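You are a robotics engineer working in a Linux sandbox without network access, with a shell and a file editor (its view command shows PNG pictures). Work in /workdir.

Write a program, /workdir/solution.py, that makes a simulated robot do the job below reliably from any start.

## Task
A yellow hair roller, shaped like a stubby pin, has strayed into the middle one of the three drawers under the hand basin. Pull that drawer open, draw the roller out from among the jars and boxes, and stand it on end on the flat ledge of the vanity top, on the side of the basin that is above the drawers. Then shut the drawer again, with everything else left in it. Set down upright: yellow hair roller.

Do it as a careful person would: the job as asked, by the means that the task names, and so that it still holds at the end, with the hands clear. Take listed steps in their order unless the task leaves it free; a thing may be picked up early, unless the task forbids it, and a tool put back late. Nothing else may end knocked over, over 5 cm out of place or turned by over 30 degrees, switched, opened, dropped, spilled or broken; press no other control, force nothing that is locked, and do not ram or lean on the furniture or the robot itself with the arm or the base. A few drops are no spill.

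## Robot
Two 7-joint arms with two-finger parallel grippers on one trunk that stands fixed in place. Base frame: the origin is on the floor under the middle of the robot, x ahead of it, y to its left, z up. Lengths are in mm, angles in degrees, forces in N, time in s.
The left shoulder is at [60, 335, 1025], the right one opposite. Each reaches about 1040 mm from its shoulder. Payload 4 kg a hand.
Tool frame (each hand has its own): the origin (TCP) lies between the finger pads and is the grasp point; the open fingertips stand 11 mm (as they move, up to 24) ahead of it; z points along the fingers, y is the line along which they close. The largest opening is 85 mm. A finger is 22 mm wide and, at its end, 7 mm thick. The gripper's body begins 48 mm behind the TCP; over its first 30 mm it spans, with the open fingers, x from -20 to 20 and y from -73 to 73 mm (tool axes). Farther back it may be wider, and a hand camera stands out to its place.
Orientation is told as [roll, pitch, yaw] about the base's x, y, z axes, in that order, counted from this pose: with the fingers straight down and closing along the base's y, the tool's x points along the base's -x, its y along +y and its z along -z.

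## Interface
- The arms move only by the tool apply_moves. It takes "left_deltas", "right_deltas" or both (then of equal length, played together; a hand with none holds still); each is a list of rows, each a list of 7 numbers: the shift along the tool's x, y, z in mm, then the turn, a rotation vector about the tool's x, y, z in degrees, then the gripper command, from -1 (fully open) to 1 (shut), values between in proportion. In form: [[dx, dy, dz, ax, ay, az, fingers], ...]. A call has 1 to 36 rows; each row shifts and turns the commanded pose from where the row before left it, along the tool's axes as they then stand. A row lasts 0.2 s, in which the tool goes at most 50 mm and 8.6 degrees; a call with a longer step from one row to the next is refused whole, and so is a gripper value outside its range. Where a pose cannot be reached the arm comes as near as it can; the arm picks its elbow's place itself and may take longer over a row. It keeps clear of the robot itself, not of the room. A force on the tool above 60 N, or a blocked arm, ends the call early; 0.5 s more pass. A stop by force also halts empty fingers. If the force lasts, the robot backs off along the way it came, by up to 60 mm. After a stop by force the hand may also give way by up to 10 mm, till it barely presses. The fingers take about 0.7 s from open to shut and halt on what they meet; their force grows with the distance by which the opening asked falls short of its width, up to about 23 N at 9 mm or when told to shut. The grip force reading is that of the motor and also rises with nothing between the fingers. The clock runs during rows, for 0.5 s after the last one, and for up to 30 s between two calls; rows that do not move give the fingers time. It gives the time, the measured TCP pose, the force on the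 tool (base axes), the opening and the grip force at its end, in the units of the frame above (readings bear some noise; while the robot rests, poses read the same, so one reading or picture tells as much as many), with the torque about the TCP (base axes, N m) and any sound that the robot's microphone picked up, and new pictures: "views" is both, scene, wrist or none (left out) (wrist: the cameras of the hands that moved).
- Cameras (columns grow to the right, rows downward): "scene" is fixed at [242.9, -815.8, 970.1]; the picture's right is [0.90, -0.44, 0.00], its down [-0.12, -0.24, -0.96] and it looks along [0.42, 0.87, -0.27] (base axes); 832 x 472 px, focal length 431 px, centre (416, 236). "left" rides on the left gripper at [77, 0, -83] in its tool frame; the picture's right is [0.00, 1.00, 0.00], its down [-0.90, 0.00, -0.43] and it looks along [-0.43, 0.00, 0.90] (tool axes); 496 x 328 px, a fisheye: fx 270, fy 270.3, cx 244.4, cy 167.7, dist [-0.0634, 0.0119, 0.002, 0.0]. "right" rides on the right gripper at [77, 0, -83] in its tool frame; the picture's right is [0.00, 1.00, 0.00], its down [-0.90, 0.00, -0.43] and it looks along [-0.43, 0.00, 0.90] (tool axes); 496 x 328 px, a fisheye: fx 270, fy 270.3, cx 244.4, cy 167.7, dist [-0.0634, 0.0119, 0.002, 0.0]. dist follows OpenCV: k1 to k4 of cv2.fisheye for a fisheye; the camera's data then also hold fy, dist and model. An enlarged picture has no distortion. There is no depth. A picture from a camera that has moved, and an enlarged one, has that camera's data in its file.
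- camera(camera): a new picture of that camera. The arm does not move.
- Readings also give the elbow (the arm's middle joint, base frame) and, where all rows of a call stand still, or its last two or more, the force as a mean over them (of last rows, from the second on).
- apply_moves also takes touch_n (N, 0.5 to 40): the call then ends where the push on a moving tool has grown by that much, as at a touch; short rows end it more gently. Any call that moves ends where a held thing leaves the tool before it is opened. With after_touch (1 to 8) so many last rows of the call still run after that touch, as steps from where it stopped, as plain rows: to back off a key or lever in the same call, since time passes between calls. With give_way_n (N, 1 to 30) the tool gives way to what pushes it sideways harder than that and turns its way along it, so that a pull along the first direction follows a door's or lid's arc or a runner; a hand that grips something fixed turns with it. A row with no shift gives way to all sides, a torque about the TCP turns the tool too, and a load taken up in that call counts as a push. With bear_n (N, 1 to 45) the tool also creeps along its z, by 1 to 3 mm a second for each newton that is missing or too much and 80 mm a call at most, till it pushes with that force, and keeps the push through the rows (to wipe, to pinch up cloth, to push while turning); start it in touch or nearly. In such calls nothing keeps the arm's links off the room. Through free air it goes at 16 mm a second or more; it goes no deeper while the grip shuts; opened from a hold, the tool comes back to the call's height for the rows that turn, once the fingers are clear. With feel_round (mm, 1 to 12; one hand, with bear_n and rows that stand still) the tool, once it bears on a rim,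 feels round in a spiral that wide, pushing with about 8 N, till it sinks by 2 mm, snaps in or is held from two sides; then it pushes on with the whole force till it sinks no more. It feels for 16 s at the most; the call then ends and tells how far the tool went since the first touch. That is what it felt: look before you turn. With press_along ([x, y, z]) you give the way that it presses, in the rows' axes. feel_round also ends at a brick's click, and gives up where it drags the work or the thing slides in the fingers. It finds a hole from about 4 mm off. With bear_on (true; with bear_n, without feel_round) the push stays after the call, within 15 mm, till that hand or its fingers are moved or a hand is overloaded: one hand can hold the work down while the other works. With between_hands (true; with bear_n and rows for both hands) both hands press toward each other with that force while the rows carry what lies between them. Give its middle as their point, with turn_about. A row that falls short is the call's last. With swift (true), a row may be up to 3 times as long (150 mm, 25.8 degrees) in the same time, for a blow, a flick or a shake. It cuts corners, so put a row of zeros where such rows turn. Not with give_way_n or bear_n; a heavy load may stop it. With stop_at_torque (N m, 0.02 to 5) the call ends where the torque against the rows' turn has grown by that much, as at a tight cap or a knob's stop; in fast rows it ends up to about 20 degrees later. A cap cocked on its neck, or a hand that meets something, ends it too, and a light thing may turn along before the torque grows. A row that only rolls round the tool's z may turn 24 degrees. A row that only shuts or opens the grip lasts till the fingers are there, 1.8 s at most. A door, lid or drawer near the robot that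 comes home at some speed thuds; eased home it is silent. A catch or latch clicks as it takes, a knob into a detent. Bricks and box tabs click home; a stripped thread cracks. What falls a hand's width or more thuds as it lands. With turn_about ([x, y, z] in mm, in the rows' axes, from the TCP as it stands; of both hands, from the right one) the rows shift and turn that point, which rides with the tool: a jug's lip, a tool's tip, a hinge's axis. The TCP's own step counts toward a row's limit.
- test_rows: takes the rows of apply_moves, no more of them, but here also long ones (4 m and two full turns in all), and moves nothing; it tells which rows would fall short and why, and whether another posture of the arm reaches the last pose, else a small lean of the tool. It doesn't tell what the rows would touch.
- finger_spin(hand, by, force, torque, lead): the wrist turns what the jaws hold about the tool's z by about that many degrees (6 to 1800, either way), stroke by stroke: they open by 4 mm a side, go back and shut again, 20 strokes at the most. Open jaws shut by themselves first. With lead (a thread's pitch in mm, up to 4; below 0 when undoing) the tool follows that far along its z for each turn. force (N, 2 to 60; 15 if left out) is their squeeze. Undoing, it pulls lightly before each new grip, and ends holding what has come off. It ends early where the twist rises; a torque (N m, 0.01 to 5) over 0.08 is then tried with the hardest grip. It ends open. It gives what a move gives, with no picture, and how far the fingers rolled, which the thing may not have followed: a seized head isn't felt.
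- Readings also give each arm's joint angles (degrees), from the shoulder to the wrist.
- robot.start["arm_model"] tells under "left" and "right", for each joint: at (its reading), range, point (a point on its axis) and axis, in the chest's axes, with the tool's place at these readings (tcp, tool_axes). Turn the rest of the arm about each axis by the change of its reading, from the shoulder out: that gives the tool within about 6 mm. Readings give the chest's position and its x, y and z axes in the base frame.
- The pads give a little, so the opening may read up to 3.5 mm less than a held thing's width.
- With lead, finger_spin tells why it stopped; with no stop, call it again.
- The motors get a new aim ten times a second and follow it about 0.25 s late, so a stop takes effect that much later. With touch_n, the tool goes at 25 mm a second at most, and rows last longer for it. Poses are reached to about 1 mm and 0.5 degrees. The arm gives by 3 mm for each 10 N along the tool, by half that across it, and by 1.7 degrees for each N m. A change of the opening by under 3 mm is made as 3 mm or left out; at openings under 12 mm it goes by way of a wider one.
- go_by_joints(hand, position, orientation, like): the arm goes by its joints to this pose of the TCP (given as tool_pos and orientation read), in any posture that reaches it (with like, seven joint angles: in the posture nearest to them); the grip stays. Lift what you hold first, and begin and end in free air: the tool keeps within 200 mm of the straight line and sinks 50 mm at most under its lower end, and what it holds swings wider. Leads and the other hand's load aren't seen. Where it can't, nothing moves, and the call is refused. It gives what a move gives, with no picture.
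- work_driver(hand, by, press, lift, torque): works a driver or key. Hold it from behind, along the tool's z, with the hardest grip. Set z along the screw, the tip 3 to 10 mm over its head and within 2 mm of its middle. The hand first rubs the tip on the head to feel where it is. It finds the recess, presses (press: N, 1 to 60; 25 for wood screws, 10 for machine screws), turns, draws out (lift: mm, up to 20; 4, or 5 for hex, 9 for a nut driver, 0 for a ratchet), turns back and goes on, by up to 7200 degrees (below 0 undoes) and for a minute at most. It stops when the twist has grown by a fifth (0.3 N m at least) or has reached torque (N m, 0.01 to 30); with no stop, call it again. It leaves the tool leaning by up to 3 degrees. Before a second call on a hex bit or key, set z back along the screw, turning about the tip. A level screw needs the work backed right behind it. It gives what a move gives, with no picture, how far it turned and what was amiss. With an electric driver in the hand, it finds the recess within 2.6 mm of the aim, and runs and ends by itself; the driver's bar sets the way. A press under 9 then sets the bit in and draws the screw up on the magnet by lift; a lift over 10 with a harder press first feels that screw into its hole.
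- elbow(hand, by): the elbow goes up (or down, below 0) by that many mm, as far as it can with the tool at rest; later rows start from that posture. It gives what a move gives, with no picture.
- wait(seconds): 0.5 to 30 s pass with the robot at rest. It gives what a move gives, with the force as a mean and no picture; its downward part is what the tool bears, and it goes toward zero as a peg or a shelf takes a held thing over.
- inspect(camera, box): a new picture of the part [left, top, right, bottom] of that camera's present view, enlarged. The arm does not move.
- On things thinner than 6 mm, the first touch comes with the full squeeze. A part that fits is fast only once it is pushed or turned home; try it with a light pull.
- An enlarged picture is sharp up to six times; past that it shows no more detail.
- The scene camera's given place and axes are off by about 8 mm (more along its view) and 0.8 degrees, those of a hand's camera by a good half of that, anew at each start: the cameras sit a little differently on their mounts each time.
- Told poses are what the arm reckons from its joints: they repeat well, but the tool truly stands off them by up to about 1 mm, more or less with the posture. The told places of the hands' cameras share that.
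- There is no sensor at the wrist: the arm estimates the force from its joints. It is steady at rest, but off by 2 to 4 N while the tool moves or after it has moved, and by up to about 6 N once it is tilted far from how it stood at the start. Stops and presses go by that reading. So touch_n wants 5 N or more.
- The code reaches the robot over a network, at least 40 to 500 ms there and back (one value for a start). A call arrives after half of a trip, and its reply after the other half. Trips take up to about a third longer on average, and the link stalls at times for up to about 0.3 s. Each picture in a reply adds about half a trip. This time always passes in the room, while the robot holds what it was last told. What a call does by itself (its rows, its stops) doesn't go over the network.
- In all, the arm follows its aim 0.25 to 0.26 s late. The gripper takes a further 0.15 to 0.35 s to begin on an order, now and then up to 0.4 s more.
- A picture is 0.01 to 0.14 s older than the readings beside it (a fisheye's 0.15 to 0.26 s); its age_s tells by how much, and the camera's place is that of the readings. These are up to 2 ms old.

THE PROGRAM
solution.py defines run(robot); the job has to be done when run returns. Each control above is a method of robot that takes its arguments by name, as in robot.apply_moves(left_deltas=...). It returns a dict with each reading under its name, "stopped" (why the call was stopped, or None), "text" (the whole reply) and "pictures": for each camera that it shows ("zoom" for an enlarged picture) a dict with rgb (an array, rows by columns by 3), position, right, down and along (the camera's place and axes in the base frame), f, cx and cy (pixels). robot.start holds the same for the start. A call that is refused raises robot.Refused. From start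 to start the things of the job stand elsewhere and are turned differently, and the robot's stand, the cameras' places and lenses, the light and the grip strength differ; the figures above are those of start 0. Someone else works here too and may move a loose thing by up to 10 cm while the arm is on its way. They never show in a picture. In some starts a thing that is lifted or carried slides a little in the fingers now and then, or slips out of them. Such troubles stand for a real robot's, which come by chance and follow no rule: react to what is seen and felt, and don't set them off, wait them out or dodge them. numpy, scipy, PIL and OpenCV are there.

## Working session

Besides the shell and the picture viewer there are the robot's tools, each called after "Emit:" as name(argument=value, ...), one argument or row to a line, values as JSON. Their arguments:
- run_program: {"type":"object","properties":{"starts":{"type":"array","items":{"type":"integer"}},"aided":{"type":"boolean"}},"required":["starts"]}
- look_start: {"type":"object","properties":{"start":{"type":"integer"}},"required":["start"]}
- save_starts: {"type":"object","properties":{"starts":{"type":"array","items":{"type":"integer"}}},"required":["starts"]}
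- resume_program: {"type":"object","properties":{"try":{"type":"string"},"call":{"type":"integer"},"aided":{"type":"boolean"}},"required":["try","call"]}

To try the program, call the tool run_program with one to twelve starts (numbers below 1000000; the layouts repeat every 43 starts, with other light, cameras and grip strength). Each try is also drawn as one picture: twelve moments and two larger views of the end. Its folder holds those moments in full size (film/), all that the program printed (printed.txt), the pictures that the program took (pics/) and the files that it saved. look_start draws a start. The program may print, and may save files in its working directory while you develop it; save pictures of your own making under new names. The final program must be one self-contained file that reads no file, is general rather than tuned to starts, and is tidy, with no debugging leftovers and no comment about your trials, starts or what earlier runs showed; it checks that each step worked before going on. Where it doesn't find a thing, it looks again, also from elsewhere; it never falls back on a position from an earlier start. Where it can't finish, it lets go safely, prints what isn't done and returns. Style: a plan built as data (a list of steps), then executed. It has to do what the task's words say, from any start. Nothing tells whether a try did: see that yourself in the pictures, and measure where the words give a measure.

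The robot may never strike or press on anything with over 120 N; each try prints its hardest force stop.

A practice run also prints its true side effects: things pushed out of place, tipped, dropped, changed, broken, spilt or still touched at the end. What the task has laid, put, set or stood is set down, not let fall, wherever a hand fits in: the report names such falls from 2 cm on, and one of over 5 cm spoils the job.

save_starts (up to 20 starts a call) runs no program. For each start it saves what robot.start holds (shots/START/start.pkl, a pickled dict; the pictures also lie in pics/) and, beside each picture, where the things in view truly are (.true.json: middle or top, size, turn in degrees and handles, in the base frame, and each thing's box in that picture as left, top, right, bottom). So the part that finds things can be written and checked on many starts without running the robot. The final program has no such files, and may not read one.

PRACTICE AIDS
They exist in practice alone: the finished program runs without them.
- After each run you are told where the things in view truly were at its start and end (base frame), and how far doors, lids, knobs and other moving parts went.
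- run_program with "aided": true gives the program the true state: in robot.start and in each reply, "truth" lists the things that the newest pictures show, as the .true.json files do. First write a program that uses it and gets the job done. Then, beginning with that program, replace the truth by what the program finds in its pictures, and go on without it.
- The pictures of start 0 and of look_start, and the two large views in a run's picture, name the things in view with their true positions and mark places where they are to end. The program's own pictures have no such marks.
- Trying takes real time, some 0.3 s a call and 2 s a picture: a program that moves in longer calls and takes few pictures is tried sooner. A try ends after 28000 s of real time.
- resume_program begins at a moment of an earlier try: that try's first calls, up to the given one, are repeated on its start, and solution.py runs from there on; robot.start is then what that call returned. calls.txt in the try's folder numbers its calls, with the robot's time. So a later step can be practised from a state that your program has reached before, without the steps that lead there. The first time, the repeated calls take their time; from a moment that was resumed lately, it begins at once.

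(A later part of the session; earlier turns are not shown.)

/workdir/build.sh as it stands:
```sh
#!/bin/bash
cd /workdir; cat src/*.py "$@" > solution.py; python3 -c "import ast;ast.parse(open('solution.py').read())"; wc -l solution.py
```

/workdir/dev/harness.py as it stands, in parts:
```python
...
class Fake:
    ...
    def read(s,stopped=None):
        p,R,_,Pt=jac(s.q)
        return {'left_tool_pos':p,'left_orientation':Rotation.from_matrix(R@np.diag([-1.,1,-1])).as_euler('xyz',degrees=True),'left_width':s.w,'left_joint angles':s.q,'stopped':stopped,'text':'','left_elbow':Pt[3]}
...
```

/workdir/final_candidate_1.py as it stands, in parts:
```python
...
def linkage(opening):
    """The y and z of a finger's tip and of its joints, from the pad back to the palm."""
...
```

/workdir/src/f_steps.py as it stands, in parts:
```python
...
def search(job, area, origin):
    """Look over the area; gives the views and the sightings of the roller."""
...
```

```bash
cd /workdir; awk '{printf "%s:%s:%s ", $1,$2,substr($4,1,3)}' runs/041_start1039/calls.txt | fold -w 200; echo; cat > solution.py <<'EOF'
import numpy as np
from scipy.spatial.transform import Rotation
def run(robot):
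    s = robot.start
    A = Rotation.from_euler("xyz", s["left_orientation"], degrees=True).as_matrix() @ np.diag([-1.0, 1.0, -1.0])
    print(s["left_tool_pos"], s["left_orientation"], s["left_width"], s["left_grip_force"], s["stopped"])
    r = robot.camera(camera="left")
    for t in r["truth"]:
        if "roller" in t["name"]:
            print({k: t[k] for k in ("centre", "tilt", "yaw")}, "in tool", (A.T @ (np.array(t["centre"]) - s["left_tool_pos"])).round(1))
EOF
```

```text
1:2.7:app 2:8.8:go_ 3:9.3:cam 4:12.0:app 5:12.5:cam 6:13.2:cam 7:13.8:ins 8:15.8:app 9:16.2:cam 10:16.8:ins 11:18.6:app 12:20.3:app 13:22.3:app 14:26.9:app 15:29.6:app 16:31.3:app 17:32.9:app 18:34.6:
app 19:35.0:cam 20:35.6:ins 21:37.5:app 22:38.0:tes 23:41.0:app 24:41.4:cam 25:42.0:ins 26:42.6:tes 27:45.0:app 28:45.4:cam 29:46.0:ins 30:46.7:tes 31:51.8:app 32:52.1:cam 33:52.8:ins 34:60.4:app 35:6
0.9:tes 36:63.1:app 37:63.6:cam 38:64.2:ins 39:65.6:app 40:69.3:app 41:71.5:app 42:73.1:app 43:73.6:cam 44:74.1:ins 45:74.8:tes 46:78.2:app 47:79.7:app 48:81.5:app 49:82.0:tes 50:86.7:app 51:88.5:app 
52:88.9:cam 53:89.5:ins 54:90.0:tes 55:91.7:app 56:92.1:cam 57:92.7:ins 58:93.3:tes 59:97.6:app 60:97.9:cam 61:98.5:ins 62:100.4:tes 63:103.7:app 64:104.1:cam 65:104.7:ins 66:122.2:app 67:122.6:tes 68
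:126.5:app 69:126.9:cam 70:127.5:ins 71:131.2:tes 72:132.3:app 73:132.6:cam 74:133.2:ins 75:134.6:app 76:139.1:app 77:141.2:app 78:142.8:app 79:144.6:app 80:146.6:app 81:147.1:tes 82:154.8:app 83:156.
5:app 84:156.8:cam 85:157.3:ins 86:157.9:tes 87:159.6:app 88:159.9:cam 89:160.4:ins 90:161.1:tes 91:165.4:app 92:165.9:cam 93:166.4:ins 94:168.8:tes 95:171.4:app 96:171.8:cam 97:172.4:ins 98:177.4:app
 99:177.9:tes 100:181.9:app 101:182.3:cam 102:182.8:ins 103:184.9:app 104:189.4:app 105:191.1:app 106:192.6:app 107:192.9:cam 108:193.5:ins 109:194.4:tes 110:201.2:app 111:201.6:cam 112:202.1:ins 113:
206.0:app 114:207.6:app 115:209.6:app 116:210.4:tes 117:218.4:app 118:222.1:app 119:225.0:go_ 120:225.6:tes 121:232.7:app 122:234.4:app 123:234.7:cam 124:235.2:ins 125:235.9:tes 126:237.9:app 127:238.
3:cam 128:238.8:ins 129:251.0:app 130:251.5:tes 131:254.4:app 132:254.8:cam 133:255.4:ins 134:256.7:app 135:260.5:app 136:262.0:app 137:263.4:app 138:263.8:cam 139:264.4:ins 140:265.4:tes 141:272.4:ap
p 142:272.8:cam 143:273.3:ins 144:277.1:app 145:278.6:app 146:280.7:app 147:281.2:tes 148:286.8:app 149:288.7:app 150:289.1:cam 151:289.7:ins 152:290.3:tes 153:292.1:app 154:292.5:cam 155:293.0:ins 15
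6:293.6:tes 157:298.1:app 158:298.5:cam 159:299.1:ins 160:305.8:app 161:306.2:tes 162:309.2:app 163:309.6:cam 164:310.1:ins 165:311.4:app 166:315.1:app 167:316.6:app 168:318.1:app 169:318.6:cam 170:31
9.1:ins 171:320.1:tes 172:323.1:app 173:324.8:app 174:326.6:app 175:327.1:tes 176:333.1:app 177:334.9:app 178:335.3:cam 179:335.9:ins 180:336.5:tes 181:338.4:app 182:338.8:cam 183:339.3:ins 184:339.9:
tes 185:344.1:app 186:344.6:cam 187:345.1:ins 188:351.7:app 189:352.1:tes 190:354.9:app 191:355.3:cam 192:355.9:ins 193:357.3:app 194:361.1:app 195:363.0:app 196:364.6:app 197:365.1:cam 198:365.7:ins 
199:366.5:tes 200:368.2:app 201:369.8:app 202:371.7:app 203:372.1:tes 204:377.6:app 205:379.4:app 206:379.8:cam 207:380.4:ins 208:380.9:tes 209:382.7:app 210:383.0:cam 211:383.6:ins 212:384.1:tes 213:
388.4:app 214:388.8:cam 215:389.3:ins 216:397.3:app 217:397.8:tes 218:400.1:app 219:400.4:cam 220:401.1:ins 221:402.4:app 222:406.1:app 223:407.8:app 224:409.4:app 225:409.8:cam 226:410.3:ins 227:411.
2:tes 228:417.9:app 229:418.3:cam 230:418.8:ins 231:423.1:app 232:424.8:app 233:426.6:app 234:427.2:tes 235:434.4:app 236:438.2:go_ 237:438.7:tes 238:445.9:app 239:447.6:app 240:448.0:cam 241:448.6:in
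s 242:449.2:tes 243:451.5:app 244:451.9:cam 245:452.4:ins 246:465.2:app 247:465.6:tes 248:468.6:app 249:469.0:cam 250:469.5:ins 251:470.9:app 252:474.7:app 253:476.2:app 254:477.8:app 255:479.4:app 25
6:481.5:app 257:481.9:tes 258:484.4:app 259:486.4:app 260:486.8:cam 261:487.5:ins 262:488.1:tes 263:490.1:app 264:490.5:cam 265:491.0:ins 266:503.3:app 267:503.7:tes 268:508.0:app 269:508.3:cam 270:50
8.9:ins 271:510.5:app 272:514.2:app 273:516.6:app 274:518.0:app 275:518.4:cam 276:518.9:ins 277:519.8:tes 278:527.8:app 279:529.1:app 280:529.5:cam 281:530.1:ins 282:534.6:app 283:536.3:app 284:538.2:
app 285:538.6:tes 286:542.7:app 287:544.0:app 288:544.4:cam 289:544.9:ins 290:545.4:tes 291:548.1:app 292:548.5:cam 293:549.1:ins 294:555.1:app 295:555.6:tes 296:561.9:app 297:562.3:cam 298:562.8:ins 
299:564.2:app 300:567.9:app 301:570.1:app 302:571.6:app 303:572.0:cam 304:572.5:ins 305:573.2:tes 306:580.1:app 307:580.4:cam 308:581.0:ins 309:585.3:app 310:586.7:app 311:588.7:app 312:589.1:tes 313:
591.6:app 314:593.2:app 315:593.5:cam 316:594.1:ins 317:594.8:tes 318:597.4:app 319:597.8:cam 320:598.3:ins 321:599.6:tes 322:607.1:app 323:609.0:go_ 324:611.0:app 325:611.5:cam 326:612.1:ins 327:614.
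1:app 328:614.5:cam 329:615.1:ins 330:616.7:app 331:618.4:app 332:620.1:app 333:624.7:app 334:629.5:app 335:631.4:app 336:633.1:app 337:634.6:app 338:636.2:app 339:636.6:cam 340:637.2:ins 341:639.4:ap
p 
```

Emit:
resume_program(
  try="041_start1039",
  call=77,
  aided=true,
)

```text
start 1039: the program ran to its end; ended at 142 s after 1 calls; force stops 0; side effects: yellow hair roller tipped; yellow hair roller is still touched; picture: runs/042_start1039/film.png
truly, at the start (base frame, mm): vanity second drawer middle [863.0, 57.0, 344.0], slid to 0.0 (shut 0.0, open 288.0); vanity top top [931.0, -73.0, 780.0], turned -90.0 degrees
truly, at the end (base frame, mm): vanity second drawer middle [575.0, 57.0, 344.0], slid to 288.0 (shut 0.0, open 288.0); yellow hair roller middle [502.0, -55.0, 303.0], turned -54.0 degrees; vanity top top [931.0, -73.0, 780.0], turned -90.0 degrees; cotton buds middle [490.0, 58.0, 310.0], turned -90.0 degrees; cotton buds middle [563.0, 56.0, 310.0], turned -87.0 degrees; cotton buds middle [635.0, 55.0, 310.0], turned -88.0 degrees; cold cream middle [496.0, 159.0, 324.0], turned -54.0 degrees; lid middle [496.0, 159.0, 354.0], turned -54.0 degrees; cold cream middle [579.0, 161.0, 324.0], turned -53.0 degrees; lid middle [579.0, 161.0, 354.0], turned -53.0 degrees; sticking plasters middle [741.0, -40.0, 340.0], turned -90.0 degrees; sticking plasters middle [741.0, 60.0, 340.0], turned -90.0 degrees; sticking plasters middle [741.0, 160.0, 340.0], turned -90.0 degrees; vanity lowest drawer middle [863.0, 57.0, 135.0], slid to 0.0 (shut 0.0, open 288.0); vanity top drawer middle [852.0, 57.0, 541.0], slid to 0.0 (shut 0.0, open 288.0)
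truly, parts that move: vanity second drawer slides from 0 (shut) to 288 (open) mm: 0 at the start, 0 to 288 on the way, 288 at the end; vanity top drawer slides from 0 (shut) to 288 (open) mm: 0 at the start, 0 to 0 on the way, 0 at the end; vanity door turns from 0 (shut) to 92 (open) degrees: 0 at the start, 0 to 0 on the way, 0 at the end; vanity lowest drawer slides from 0 (shut) to 288 (open) mm: 0 at the start, 0 to 0 on the way, 0 at the end
[503.2, -49.9, 323.2] [9.1, -18.0, -145.1] 26.8 31.8 None
{'centre': [502.0, -55.0, 303.0], 'tilt': 90, 'yaw': -54.0} in tool [ 2.5  0.2 20.7]
```

Emit:
resume_program(
  try="041_start1039",
  call=253,
  aided=true,
)

```text
start 1039: the program ran to its end; ended at 474 s after 1 calls; force stops 3, the hardest at 62 N; side effects: yellow hair roller tipped; yellow hair roller was let fall 3 cm into its place; picture: runs/043_start1039/film.png
truly, at the start (base frame, mm): vanity second drawer middle [863.0, 57.0, 344.0], slid to 0.0 (shut 0.0, open 288.0); vanity top top [931.0, -73.0, 780.0], turned -90.0 degrees
truly, at the end (base frame, mm): vanity second drawer middle [585.0, 57.0, 344.0], slid to 278.2 (shut 0.0, open 288.0); vanity top top [931.0, -73.0, 780.0], turned -90.0 degrees; vanity top drawer middle [852.0, 57.0, 541.0], slid to 0.0 (shut 0.0, open 288.0); rose soap middle [914.0, 157.0, 510.0], turned -89.0 degrees; basin mixer lever middle [1092.0, 227.0, 863.0], turned to -0.0 degrees (shut 0.0, open 26.0)
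truly, parts that move: vanity second drawer slides from 0 (shut) to 288 (open) mm: 0 at the start, 0 to 288 on the way, 278.2 at the end; vanity lowest drawer slides from 0 (shut) to 288 (open) mm: 0 at the start, 0 to 0 on the way, 0 at the end; vanity top drawer slides from 0 (shut) to 288 (open) mm: 0 at the start, 0 to 0 on the way, 0 at the end; vanity door turns from 0 (shut) to 92 (open) degrees: 0 at the start, 0 to 0 on the way, 0 at the end; basin mixer lever turns from 0 (shut) to 26 (open) degrees: -0 at the start, -0 to -0 on the way, -0 at the end
[773.7, -58.0, 811.0] [7.7, 14.8, -178.4] 0.0 23.8 None
```

Emit:
resume_program(
  try="041_start1039",
  call=168,
  aided=true,
)

```text
start 1039: the program ran to its end; ended at 319 s after 1 calls; force stops 0; side effects: yellow hair roller tipped; picture: runs/044_start1039/film.png
truly, at the start (base frame, mm): vanity second drawer middle [863.0, 57.0, 344.0], slid to 0.0 (shut 0.0, open 288.0); vanity top top [931.0, -73.0, 780.0], turned -90.0 degrees
truly, at the end (base frame, mm): vanity second drawer middle [575.0, 57.0, 344.0], slid to 288.0 (shut 0.0, open 288.0); yellow hair roller middle [510.0, -59.0, 303.0], turned -37.0 degrees; vanity top top [931.0, -73.0, 780.0], turned -90.0 degrees; cotton buds middle [563.0, 56.0, 310.0], turned -87.0 degrees; cotton buds middle [635.0, 55.0, 310.0], turned -88.0 degrees; cotton buds middle [490.0, 58.0, 310.0], turned -90.0 degrees; sticking plasters middle [741.0, -40.0, 340.0], turned -90.0 degrees; lid middle [579.0, 161.0, 354.0], turned -53.0 degrees; sticking plasters middle [741.0, 60.0, 340.0], turned -90.0 degrees; cold cream middle [579.0, 161.0, 324.0], turned -53.0 degrees; lid middle [496.0, 159.0, 354.0], turned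 -54.0 degrees; cold cream middle [496.0, 159.0, 324.0], turned -54.0 degrees; sticking plasters middle [741.0, 160.0, 340.0], turned -90.0 degrees; vanity top drawer middle [852.0, 57.0, 541.0], slid to 0.0 (shut 0.0, open 288.0); vanity lowest drawer middle [863.0, 57.0, 135.0], slid to 0.0 (shut 0.0, open 288.0); rose soap middle [914.0, 157.0, 510.0], turned -89.0 degrees
truly, parts that move: vanity second drawer slides from 0 (shut) to 288 (open) mm: 0 at the start, 0 to 288 on the way, 288 at the end; vanity lowest drawer slides from 0 (shut) to 288 (open) mm: 0 at the start, 0 to 0 on the way, 0 at the end; vanity top drawer slides from 0 (shut) to 288 (open) mm: 0 at the start, 0 to 0 on the way, 0 at the end; vanity door turns from 0 (shut) to 92 (open) degrees: 0 at the start, 0 to 0 on the way, 0 at the end; basin mixer lever turns from 0 (shut) to 26 (open) degrees: -0 at the start, -0 to -0 on the way, -0 at the end
[559.4, -44.2, 352.0] [7.9, 14.6, 152.7] 0.0 26.0 None
{'centre': [510.0, -59.0, 303.0], 'tilt': 90, 'yaw': -37.0} in tool [-48.3  30.2  42.6]
```

Emit:
resume_program(
  try="041_start1039",
  call=196,
  aided=true,
)

```text
start 1039: the program ran to its end; ended at 371 s after 1 calls; force stops 0; side effects: yellow hair roller tipped; picture: runs/045_start1039/film.png
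truly, at the start (base frame, mm): vanity second drawer middle [863.0, 57.0, 344.0], slid to 0.0 (shut 0.0, open 288.0); vanity top top [931.0, -73.0, 780.0], turned -90.0 degrees
truly, at the end (base frame, mm): vanity second drawer middle [575.0, 57.0, 344.0], slid to 288.0 (shut 0.0, open 288.0); vanity top top [931.0, -73.0, 780.0], turned -90.0 degrees; basin mixer lever middle [1092.0, 227.0, 863.0], turned to -0.0 degrees (shut 0.0, open 26.0); vanity top drawer middle [852.0, 57.0, 541.0], slid to 0.0 (shut 0.0, open 288.0); rose soap middle [914.0, 157.0, 510.0], turned -89.0 degrees
truly, parts that move: vanity second drawer slides from 0 (shut) to 288 (open) mm: 0 at the start, 0 to 288 on the way, 288 at the end; vanity top drawer slides from 0 (shut) to 288 (open) mm: 0 at the start, 0 to 0 on the way, 0 at the end; vanity lowest drawer slides from 0 (shut) to 288 (open) mm: 0 at the start, 0 to 0 on the way, 0 at the end; basin mixer lever turns from 0 (shut) to 26 (open) degrees: -0 at the start, -0 to -0 on the way, -0 at the end
[869.0, -38.5, 877.7] [-136.4, 68.5, 40.4] 0.0 26.0 None
```

```bash
cd /workdir; ./build.sh; md5sum solution.py final_candidate_1.py; python3 - <<'EOF'
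import sys; sys.path.insert(0,'/workdir')
import solution as s
for w in (0,27.6,57,85): print(w, s.linkage(w)[0])
EOF
ls runs | tail -n 12; grep -l "hover_over_roller" runs/*/notes.txt | wc -l
```

```text
1240 solution.py
4e5053b0f8cd97207278822aa3c73bc2  solution.py
4e5053b0f8cd97207278822aa3c73bc2  final_candidate_1.py
0 [ 0.         24.20204973]
27.6 [13.8        23.92138683]
57 [28.5        19.79206704]
85 [42.5        11.19837684]
041_start1036
041_start1037
041_start1038
041_start1039
041_start1040
041_start1041
041_start1042
041_start1043
042_start1039
043_start1039
044_start1039
045_start1039
107
```

```bash
cd /workdir; python3 - <<'EOF'
import glob,re,collections
import numpy as np
rows=[]
for f in sorted(glob.glob('runs/*/notes.txt')):
    L=open(f).read().split('\n'); hold=None; res=None; held=None
    def flush():
        if hold is not None and res: rows.append((f.split('/')[1],hold,res,held))
    for l in L:
        if 'hover_over_roller' in l:
            m=re.search(r"c\[([^\]]*)\] a\[([^\]]*)\].*open (\d+)",l)
            if not m: continue
            flush(); c=np.array(m[1].split(),float); a=np.array(m[2].split(),float)/100; hold=(c,a,int(m[3])); res=None; held=None
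        elif hold is not None and res is None:
            if 'look_at_load' in l and held is None:
                m=re.search(r"'held', 'c\[([^\]]*)\] a\[([^\]]*)\]",l); held=m and (np.array(m[1].split(),float),np.array(m[2].split(),float)/100)
            if 'dropped on purpose' in l: res='purpose'
            elif l.startswith('FAILED grasp'): res='G:'+('left' if 'left the tool' in l else l.split(':',1)[1][:32])
            elif l.startswith('FAILED carry'): res='C:'+('left' if 'left the tool' in l else l.split(':',1)[1][:32])
            elif l.startswith('STEP set it down'): res='ok'
    flush()
T=collections.defaultdict(collections.Counter)
for r,(c,a,o),res,held in rows:
    if abs(a[1])>0.9: key=('end',round(c[2]))
    else:
        s=-c[0]/a[0] if abs(a[0])>0.2 else 0
        d=c[2]+s*a[2]
        ang=np.degrees(np.arccos(abs(a[2])))
        key=('flat' if ang>70 else 'steep', int(min((8,12,15,19),key=lambda x:abs(x-d))))
    T[key][res]+=1
for k in sorted(T): print(k,dict(T[k]))
EOF
```

```text
('end', 12) {'ok': 10, 'C:left': 1}
('end', 19) {'ok': 21, 'G: the roller hangs at the fingert': 2, 'C:left': 2, 'G:left': 1, 'purpose': 2}
('flat', 19) {'C: there is no way to carry the ro': 6, 'C: the roller has slid to the fing': 2, 'G: the fingers did not get round t': 6, 'ok': 41, 'purpose': 32, 'C: the roller sits askew in the fi': 9, 'C:left': 12, 'G:left': 4, 'G: the roller is not where it was': 1, 'G: the roller sits askew in the fi': 1, 'G: the roller does not look as it ': 3}
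('steep', 8) {'ok': 12, 'C:left': 5, 'purpose': 3}
('steep', 12) {'ok': 24, 'C:left': 6, 'purpose': 13, 'G: there was no room for the finge': 1}
('steep', 15) {'ok': 17, 'C:left': 5, 'C: there is no way to carry the ro': 1, 'purpose': 10, 'G: there was no room for the finge': 1}
('steep', 19) {'ok': 30, 'C: there is no way to carry the ro': 8, 'C: the roller has slid to the fing': 1, 'C:left': 4, 'purpose': 5, 'G: the roller has moved': 40, 'G: there was no room for the finge': 1}
```

Emit:
run_program(
  starts=[1044,1045,1046,1047,1048,1049,1050,1051,1052,1053,1054,1055],
)

```text
start 1044: the program ran to its end; ended at 112 s after 83 calls; force stops 0; side effects: none; picture: runs/046_start1044/film.png
truly, at the start (base frame, mm): vanity second drawer middle [863.0, 107.0, 344.0], slid to 0.0 (shut 0.0, open 288.0); vanity top top [931.0, -23.0, 780.0], turned -90.0 degrees
truly, at the end (base frame, mm): vanity second drawer middle [863.0, 107.0, 344.0], slid to 0.0 (shut 0.0, open 288.0); yellow hair roller middle [799.0, -11.0, 808.0], turned 82.0 degrees; vanity top top [931.0, -23.0, 780.0], turned -90.0 degrees; vanity top drawer middle [852.0, 107.0, 541.0], slid to 0.0 (shut 0.0, open 288.0); dental floss middle [902.0, 116.0, 507.0], turned -90.0 degrees; rose soap middle [914.0, 207.0, 510.0], turned -89.0 degrees; vanity door middle [732.0, 459.0, 372.0], turned to 0.0 degrees (shut 0.0, open 92.0)
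truly, parts that move: vanity second drawer slides from 0 (shut) to 288 (open) mm: 0 at the start, 0 to 288 on the way, 0 at the end; vanity top drawer slides from 0 (shut) to 288 (open) mm: 0 at the start, 0 to 0 on the way, 0 at the end; vanity door turns from 0 (shut) to 92 (open) degrees: 0 at the start, 0 to 0 on the way, 0 at the end; vanity lowest drawer slides from 0 (shut) to 288 (open) mm: 0 at the start, 0 to 0 on the way, 0 at the end; basin mixer lever turns from 0 (shut) to 26 (open) degrees: -0 at the start, -0 to -0 on the way, -0 at the end
The roller stands on the ledge and the drawer is shut.

start 1045: the program ran to its end; ended at 130 s after 82 calls; force stops 0; side effects: none; picture: runs/046_start1045/film.png
truly, at the start (base frame, mm): vanity second drawer middle [813.0, 57.0, 344.0], slid to 0.0 (shut 0.0, open 288.0); vanity top top [881.0, -73.0, 780.0], turned -90.0 degrees
truly, at the end (base frame, mm): vanity second drawer middle [813.0, 57.0, 344.0], slid to 0.0 (shut 0.0, open 288.0); yellow hair roller middle [752.0, -62.0, 808.0], turned -21.0 degrees; vanity top top [881.0, -73.0, 780.0], turned -90.0 degrees; vanity top drawer middle [802.0, 57.0, 541.0], slid to 0.0 (shut 0.0, open 288.0); vanity door middle [682.0, 409.0, 372.0], turned to 0.0 degrees (shut 0.0, open 92.0)
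truly, parts that move: vanity second drawer slides from 0 (shut) to 288 (open) mm: 0 at the start, 0 to 288 on the way, 0 at the end; vanity top drawer slides from 0 (shut) to 288 (open) mm: 0 at the start, 0 to 0 on the way, 0 at the end; vanity door turns from 0 (shut) to 92 (open) degrees: 0 at the start, 0 to 0 on the way, 0 at the end; vanity lowest drawer slides from 0 (shut) to 288 (open) mm: 0 at the start, 0 to 0 on the way, 0 at the end; basin mixer lever turns from 0 (shut) to 26 (open) degrees: -0 at the start, -0 to -0 on the way, -0 at the end
The roller stands on the ledge and the drawer is shut.

start 1046: the program ran to its end; ended at 115 s after 81 calls; force stops 0; side effects: none; picture: runs/046_start1046/film.png
truly, at the start (base frame, mm): vanity second drawer middle [863.0, 57.0, 344.0], slid to 0.0 (shut 0.0, open 288.0); vanity top top [931.0, -73.0, 780.0], turned -90.0 degrees
truly, at the end (base frame, mm): vanity second drawer middle [863.0, 57.0, 344.0], slid to 0.0 (shut 0.0, open 288.0); yellow hair roller middle [803.0, -64.0, 808.0], turned -80.0 degrees; vanity top top [931.0, -73.0, 780.0], turned -90.0 degrees; vanity top drawer middle [852.0, 57.0, 541.0], slid to 0.0 (shut 0.0, open 288.0); vanity door middle [732.0, 409.0, 372.0], turned to 0.0 degrees (shut 0.0, open 92.0)
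truly, parts that move: vanity second drawer slides from 0 (shut) to 288 (open) mm: 0 at the start, 0 to 288 on the way, 0 at the end; vanity top drawer slides from 0 (shut) to 288 (open) mm: 0 at the start, 0 to 0 on the way, 0 at the end; vanity door turns from 0 (shut) to 92 (open) degrees: 0 at the start, 0 to 0 on the way, 0 at the end; vanity lowest drawer slides from 0 (shut) to 288 (open) mm: 0 at the start, 0 to 0 on the way, 0 at the end; basin mixer lever turns from 0 (shut) to 26 (open) degrees: -0 at the start, -0 to -0 on the way, -0 at the end
The roller stands on the ledge and the drawer is shut.

start 1047: the program ran to its end; ended at 155 s after 81 calls; force stops 0; side effects: none; picture: runs/046_start1047/film.png
truly, at the start (base frame, mm): vanity second drawer middle [913.0, 57.0, 344.0], slid to 0.0 (shut 0.0, open 288.0); vanity top top [981.0, -73.0, 780.0], turned -90.0 degrees
truly, at the end (base frame, mm): vanity second drawer middle [913.0, 57.0, 344.0], slid to 0.0 (shut 0.0, open 288.0); yellow hair roller middle [818.0, -60.0, 808.0], turned -128.0 degrees; vanity top top [981.0, -73.0, 780.0], turned -90.0 degrees; vanity top drawer middle [902.0, 57.0, 541.0], slid to 0.0 (shut 0.0, open 288.0); vanity door middle [782.0, 409.0, 372.0], turned to 0.0 degrees (shut 0.0, open 92.0)
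truly, parts that move: vanity second drawer slides from 0 (shut) to 288 (open) mm: 0 at the start, 0 to 288 on the way, 0 at the end; vanity top drawer slides from 0 (shut) to 288 (open) mm: 0 at the start, 0 to 0 on the way, 0 at the end; vanity door turns from 0 (shut) to 92 (open) degrees: 0 at the start, 0 to 0 on the way, 0 at the end; vanity lowest drawer slides from 0 (shut) to 288 (open) mm: 0 at the start, 0 to 0 on the way, 0 at the end; basin mixer lever turns from 0 (shut) to 26 (open) degrees: -0 at the start, -0 to -0 on the way, -0 at the end
The roller stands on the ledge and the drawer is shut.

start 1048: the program ran to its end; ended at 404 s after 222 calls; force stops 0; side effects: none; picture: runs/046_start1048/film.png
truly, at the start (base frame, mm): vanity second drawer middle [863.0, 7.0, 344.0], slid to 0.0 (shut 0.0, open 288.0); vanity top top [931.0, -123.0, 780.0], turned -90.0 degrees
truly, at the end (base frame, mm): vanity second drawer middle [863.0, 7.0, 344.0], slid to 0.0 (shut 0.0, open 288.0); yellow hair roller middle [802.0, -113.0, 808.0], turned 23.0 degrees; vanity top top [931.0, -123.0, 780.0], turned -90.0 degrees; vanity top drawer middle [852.0, 7.0, 541.0], slid to 0.0 (shut 0.0, open 288.0); dental floss middle [902.0, 16.0, 507.0], turned -90.0 degrees; vanity door middle [732.0, 359.0, 372.0], turned to 0.0 degrees (shut 0.0, open 92.0)
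truly, parts that move: vanity second drawer slides from 0 (shut) to 288 (open) mm: 0 at the start, 0 to 288 on the way, 0 at the end; vanity top drawer slides from 0 (shut) to 288 (open) mm: 0 at the start, 0 to 0 on the way, 0 at the end; vanity door turns from 0 (shut) to 92 (open) degrees: 0 at the start, 0 to 0 on the way, 0 at the end; vanity lowest drawer slides from 0 (shut) to 288 (open) mm: 0 at the start, 0 to 0 on the way, 0 at the end; basin mixer lever turns from 0 (shut) to 26 (open) degrees: -0 at the start, -0 to -0 on the way, -0 at the end; brown hair clip jaw turns from 0 (shut) to 40 (open) degrees: -0 at the start, -0 to -0 on the way, -0 at the end
Could not carry it to the ledge: stopped in row 11 (left hand): the held thing left the tool; the commanded pose is now the measured one.
Could not grasp the roller: there was no room for the fingers round the roller.
Could not check that it stands: the roller does not stand on the ledge yet.
Could not check that it stands: the roller does not stand on the ledge yet.
Could not check that it stands: the roller does not stand on the ledge yet.
The roller stands on the ledge and the drawer is shut.

start 1049: the program ran to its end; ended at 110 s after 81 calls; force stops 0; side effects: none; picture: runs/046_start1049/film.png
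truly, at the start (base frame, mm): vanity second drawer middle [813.0, 7.0, 344.0], slid to 0.0 (shut 0.0, open 288.0); vanity top top [881.0, -123.0, 780.0], turned -90.0 degrees
truly, at the end (base frame, mm): vanity second drawer middle [813.0, 7.0, 344.0], slid to 0.0 (shut 0.0, open 288.0); yellow hair roller middle [751.0, -113.0, 808.0], turned -23.0 degrees; vanity top top [881.0, -123.0, 780.0], turned -90.0 degrees; vanity top drawer middle [802.0, 7.0, 541.0], slid to 0.0 (shut 0.0, open 288.0); rose soap middle [864.0, 108.0, 510.0], turned -89.0 degrees; vanity door middle [682.0, 359.0, 372.0], turned to 0.0 degrees (shut 0.0, open 92.0)
truly, parts that move: vanity second drawer slides from 0 (shut) to 288 (open) mm: 0 at the start, 0 to 288 on the way, 0 at the end; vanity top drawer slides from 0 (shut) to 288 (open) mm: 0 at the start, 0 to 0 on the way, 0 at the end; vanity door turns from 0 (shut) to 92 (open) degrees: 0 at the start, 0 to 0 on the way, 0 at the end; vanity lowest drawer slides from 0 (shut) to 288 (open) mm: 0 at the start, 0 to 0 on the way, 0 at the end; basin mixer lever turns from 0 (shut) to 26 (open) degrees: -0 at the start, -0 to -0 on the way, -0 at the end
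The roller stands on the ledge and the drawer is shut.

start 1050: the program ran to its end; ended at 129 s after 81 calls; force stops 0; side effects: none; picture: runs/046_start1050/film.png
truly, at the start (base frame, mm): vanity second drawer middle [813.0, 57.0, 344.0], slid to 0.0 (shut 0.0, open 288.0); vanity top top [881.0, -73.0, 780.0], turned -90.0 degrees
truly, at the end (base frame, mm): vanity second drawer middle [813.0, 57.0, 344.0], slid to 0.0 (shut 0.0, open 288.0); yellow hair roller middle [754.0, -64.0, 808.0], turned -173.0 degrees; vanity top top [881.0, -73.0, 780.0], turned -90.0 degrees; vanity top drawer middle [802.0, 57.0, 541.0], slid to 0.0 (shut 0.0, open 288.0); vanity door middle [682.0, 409.0, 372.0], turned to 0.0 degrees (shut 0.0, open 92.0)
truly, parts that move: vanity second drawer slides from 0 (shut) to 288 (open) mm: 0 at the start, 0 to 288 on the way, 0 at the end; vanity top drawer slides from 0 (shut) to 288 (open) mm: 0 at the start, 0 to 0 on the way, 0 at the end; vanity door turns from 0 (shut) to 92 (open) degrees: 0 at the start, 0 to 0 on the way, 0 at the end; vanity lowest drawer slides from 0 (shut) to 288 (open) mm: 0 at the start, 0 to 0 on the way, 0 at the end; basin mixer lever turns from 0 (shut) to 26 (open) degrees: -0 at the start, -0 to -0 on the way, -0 at the end
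The roller stands on the ledge and the drawer is shut.

start 1051: the program ran to its end; ended at 120 s after 81 calls; force stops 0; side effects: none; picture: runs/046_start1051/film.png
truly, at the start (base frame, mm): vanity second drawer middle [863.0, 107.0, 344.0], slid to 0.0 (shut 0.0, open 288.0); vanity top top [931.0, -23.0, 780.0], turned -90.0 degrees
truly, at the end (base frame, mm): vanity second drawer middle [863.0, 107.0, 344.0], slid to 0.0 (shut 0.0, open 288.0); yellow hair roller middle [801.0, -15.0, 808.0], turned 44.0 degrees; vanity top top [931.0, -23.0, 780.0], turned -90.0 degrees; vanity top drawer middle [852.0, 107.0, 541.0], slid to 0.0 (shut 0.0, open 288.0); rose soap middle [914.0, 208.0, 510.0], turned -89.0 degrees; vanity door middle [732.0, 459.0, 372.0], turned to 0.0 degrees (shut 0.0, open 92.0)
truly, parts that move: vanity second drawer slides from 0 (shut) to 288 (open) mm: 0 at the start, 0 to 288 on the way, 0 at the end; vanity top drawer slides from 0 (shut) to 288 (open) mm: 0 at the start, 0 to 0 on the way, 0 at the end; vanity door turns from 0 (shut) to 92 (open) degrees: 0 at the start, 0 to 0 on the way, 0 at the end; vanity lowest drawer slides from 0 (shut) to 288 (open) mm: 0 at the start, 0 to 0 on the way, 0 at the end; basin mixer lever turns from 0 (shut) to 26 (open) degrees: -0 at the start, -0 to -0 on the way, -0 at the end
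The roller stands on the ledge and the drawer is shut.

start 1052: the program ran to its end; ended at 121 s after 81 calls; force stops 0; side effects: none; picture: runs/046_start1052/film.png
truly, at the start (base frame, mm): vanity second drawer middle [863.0, 57.0, 344.0], slid to 0.0 (shut 0.0, open 288.0); vanity top top [931.0, -73.0, 780.0], turned -90.0 degrees
truly, at the end (base frame, mm): vanity second drawer middle [863.0, 57.0, 344.0], slid to 0.0 (shut 0.0, open 288.0); yellow hair roller middle [804.0, -65.0, 808.0], turned 128.0 degrees; vanity top top [931.0, -73.0, 780.0], turned -90.0 degrees; vanity top drawer middle [852.0, 57.0, 541.0], slid to 0.0 (shut 0.0, open 288.0); vanity door middle [732.0, 409.0, 372.0], turned to 0.0 degrees (shut 0.0, open 92.0)
truly, parts that move: vanity second drawer slides from 0 (shut) to 288 (open) mm: 0 at the start, 0 to 288 on the way, 0 at the end; vanity top drawer slides from 0 (shut) to 288 (open) mm: 0 at the start, 0 to 0 on the way, 0 at the end; vanity door turns from 0 (shut) to 92 (open) degrees: 0 at the start, 0 to 0 on the way, 0 at the end; vanity lowest drawer slides from 0 (shut) to 288 (open) mm: 0 at the start, 0 to 0 on the way, 0 at the end; basin mixer lever turns from 0 (shut) to 26 (open) degrees: -0 at the start, -0 to -0 on the way, -0 at the end
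The roller stands on the ledge and the drawer is shut.

start 1053: the program ran to its end; ended at 137 s after 81 calls; force stops 0; side effects: none; picture: runs/046_start1053/film.png
truly, at the start (base frame, mm): vanity second drawer middle [913.0, 57.0, 344.0], slid to 0.0 (shut 0.0, open 288.0); vanity top top [981.0, -73.0, 780.0], turned -90.0 degrees
truly, at the end (base frame, mm): vanity second drawer middle [913.0, 57.0, 344.0], slid to 0.0 (shut 0.0, open 288.0); yellow hair roller middle [819.0, -64.0, 808.0], turned -53.0 degrees; vanity top top [981.0, -73.0, 780.0], turned -90.0 degrees; vanity top drawer middle [902.0, 57.0, 541.0], slid to 0.0 (shut 0.0, open 288.0); vanity door middle [782.0, 409.0, 372.0], turned to 0.0 degrees (shut 0.0, open 92.0)
truly, parts that move: vanity second drawer slides from 0 (shut) to 288 (open) mm: 0 at the start, 0 to 288 on the way, 0 at the end; vanity top drawer slides from 0 (shut) to 288 (open) mm: 0 at the start, 0 to 0 on the way, 0 at the end; vanity door turns from 0 (shut) to 92 (open) degrees: 0 at the start, 0 to 0 on the way, 0 at the end; vanity lowest drawer slides from 0 (shut) to 288 (open) mm: 0 at the start, 0 to 0 on the way, 0 at the end; basin mixer lever turns from 0 (shut) to 26 (open) degrees: -0 at the start, -0 to -0 on the way, -0 at the end
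The roller stands on the ledge and the drawer is shut.

start 1054: the program ran to its end; ended at 117 s after 82 calls; force stops 0; side effects: none; picture: runs/046_start1054/film.png
truly, at the start (base frame, mm): vanity second drawer middle [913.0, 57.0, 344.0], slid to 0.0 (shut 0.0, open 288.0); vanity top top [981.0, -73.0, 780.0], turned -90.0 degrees
truly, at the end (base frame, mm): vanity second drawer middle [913.0, 57.0, 344.0], slid to 0.0 (shut 0.0, open 288.0); yellow hair roller middle [850.0, -63.0, 808.0], turned 109.0 degrees; vanity top top [981.0, -73.0, 780.0], turned -90.0 degrees; vanity top drawer middle [902.0, 57.0, 541.0], slid to 0.0 (shut 0.0, open 288.0); rose soap middle [964.0, 157.0, 510.0], turned -89.0 degrees; vanity door middle [782.0, 409.0, 372.0], turned to 0.0 degrees (shut 0.0, open 92.0)
truly, parts that move: vanity second drawer slides from 0 (shut) to 288 (open) mm: 0 at the start, 0 to 288 on the way, 0 at the end; vanity top drawer slides from 0 (shut) to 288 (open) mm: 0 at the start, 0 to 0 on the way, 0 at the end; vanity door turns from 0 (shut) to 92 (open) degrees: 0 at the start, 0 to 0 on the way, 0 at the end; vanity lowest drawer slides from 0 (shut) to 288 (open) mm: 0 at the start, 0 to 0 on the way, 0 at the end; basin mixer lever turns from 0 (shut) to 26 (open) degrees: -0 at the start, -0 to -0 on the way, -0 at the end
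The roller stands on the ledge and the drawer is shut.

start 1055: the program ran to its end; ended at 112 s after 86 calls; force stops 0; side effects: none; picture: runs/046_start1055/film.png
truly, at the start (base frame, mm): vanity second drawer middle [863.0, 107.0, 344.0], slid to 0.0 (shut 0.0, open 288.0); vanity top top [931.0, -23.0, 780.0], turned -90.0 degrees
truly, at the end (base frame, mm): vanity second drawer middle [863.0, 107.0, 344.0], slid to 0.0 (shut 0.0, open 288.0); yellow hair roller middle [805.0, -14.0, 808.0], turned -25.0 degrees; vanity top drawer middle [852.0, 107.0, 541.0], slid to 0.0 (shut 0.0, open 288.0); vanity door middle [732.0, 459.0, 372.0], turned to 0.0 degrees (shut 0.0, open 92.0)
truly, parts that move: vanity second drawer slides from 0 (shut) to 288 (open) mm: 0 at the start, 0 to 288 on the way, 0 at the end; vanity top drawer slides from 0 (shut) to 288 (open) mm: 0 at the start, 0 to 0 on the way, 0 at the end; vanity door turns from 0 (shut) to 92 (open) degrees: 0 at the start, 0 to 0 on the way, 0 at the end; vanity lowest drawer slides from 0 (shut) to 288 (open) mm: 0 at the start, 0 to 0 on the way, 0 at the end; basin mixer lever turns from 0 (shut) to 26 (open) degrees: -0 at the start, -0 to -0 on the way, -0 at the end
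The roller stands on the ledge and the drawer is shut.
```

View /workdir/runs/046_start1048/film.png

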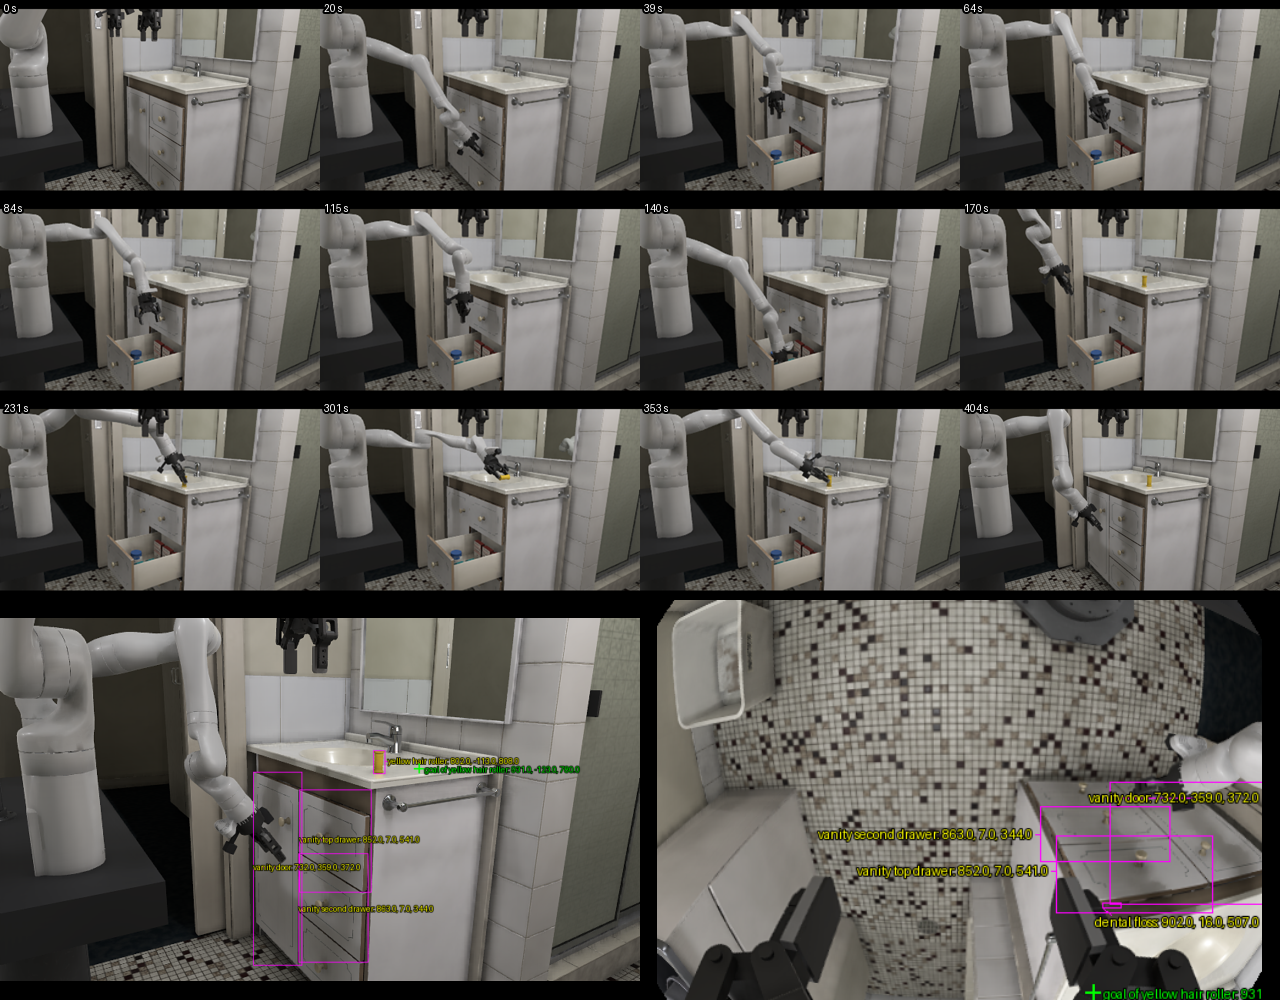

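```bash
cd /workdir; python3 - <<'EOF'
from PIL import Image, ImageDraw
import glob,os
ds=sorted(glob.glob('runs/040_start*'))+sorted(glob.glob('runs/041_start*'))+sorted(glob.glob('runs/046_start*'))
W,H=256,190
im=Image.new('RGB',(W*7,H*5))
for i,d in enumerate(ds):
    f=Image.open(d+'/film.png').crop((100,618,590,981)).resize((W,H)); ImageDraw.Draw(f).text((4,4),d.split('start')[1],fill=(255,0,0)); im.paste(f,(i%7*W,i//7*H))
im.save('/tmp/ends.png'); print(len(ds))
for d in ds:
    t=open(d+'/printed.txt').read(); n=t.count('left the tool')
    if n or t.count('\n')>1: print(d,'slips',n,'lines',t.count('\n'))
EOF
md5sum solution.py runs/046_start1055/solution.py
```

```text
35
runs/040_start33 slips 0 lines 2
runs/040_start34 slips 2 lines 3
runs/040_start38 slips 0 lines 2
runs/041_start1039 slips 5 lines 11
runs/041_start1041 slips 1 lines 2
runs/046_start1048 slips 1 lines 6
4e5053b0f8cd97207278822aa3c73bc2  solution.py
4e5053b0f8cd97207278822aa3c73bc2  runs/046_start1055/solution.py
```

View /tmp/ends.png

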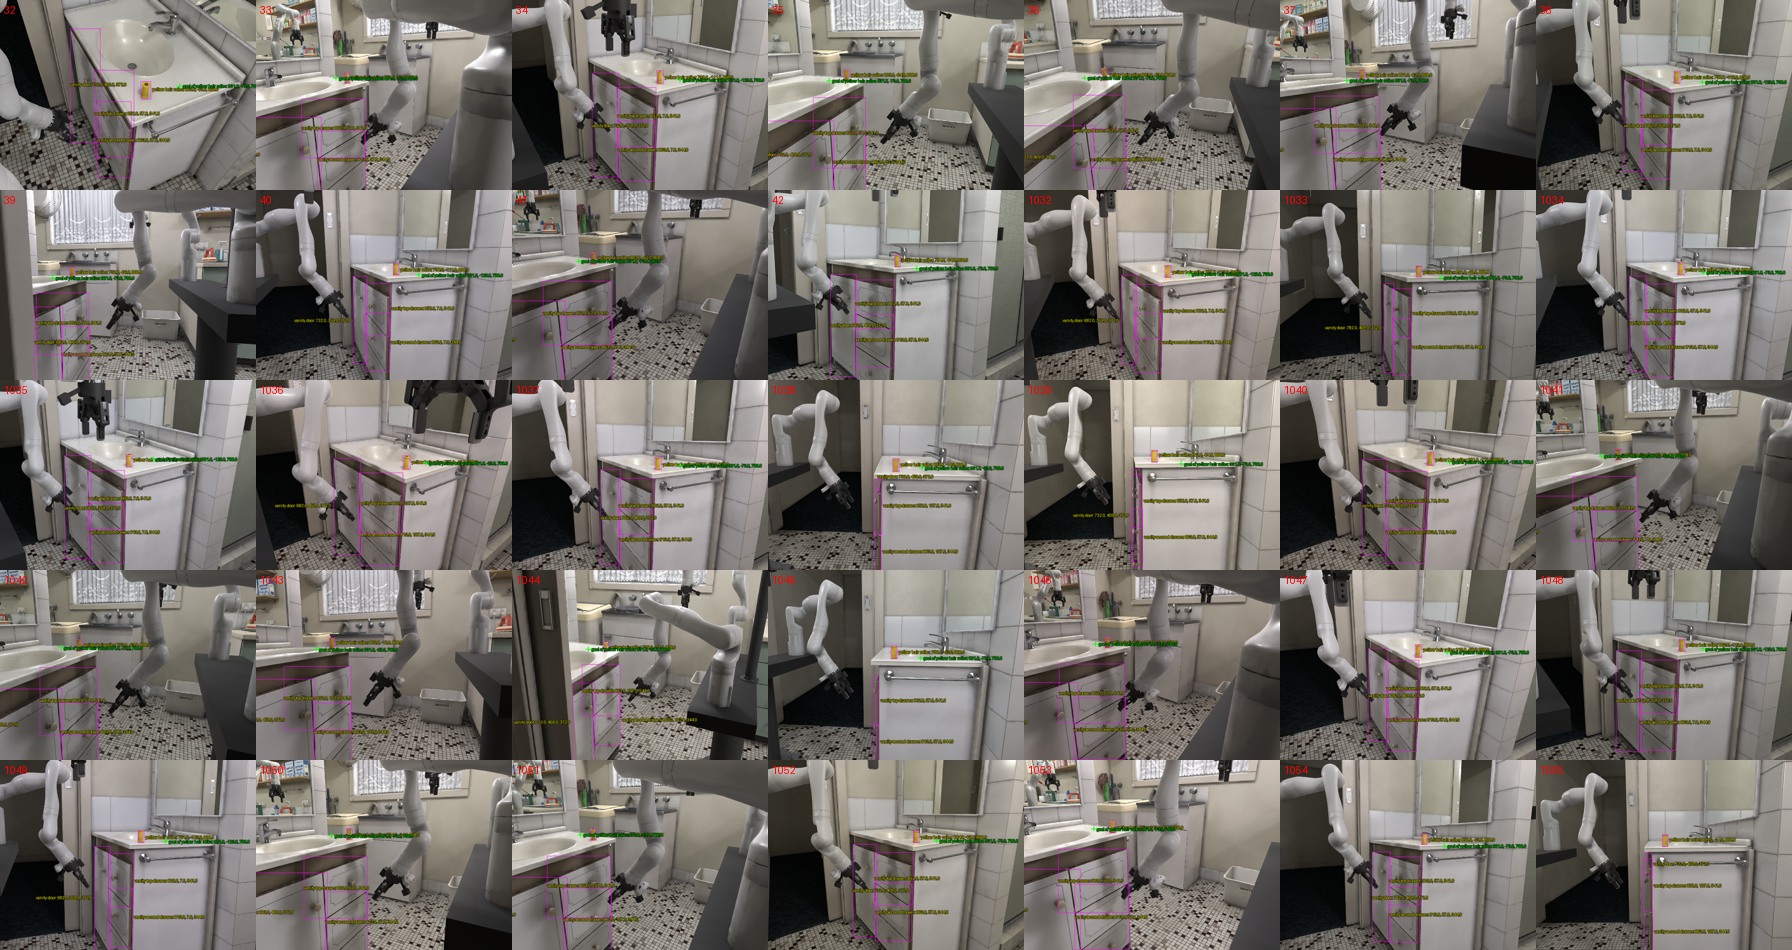

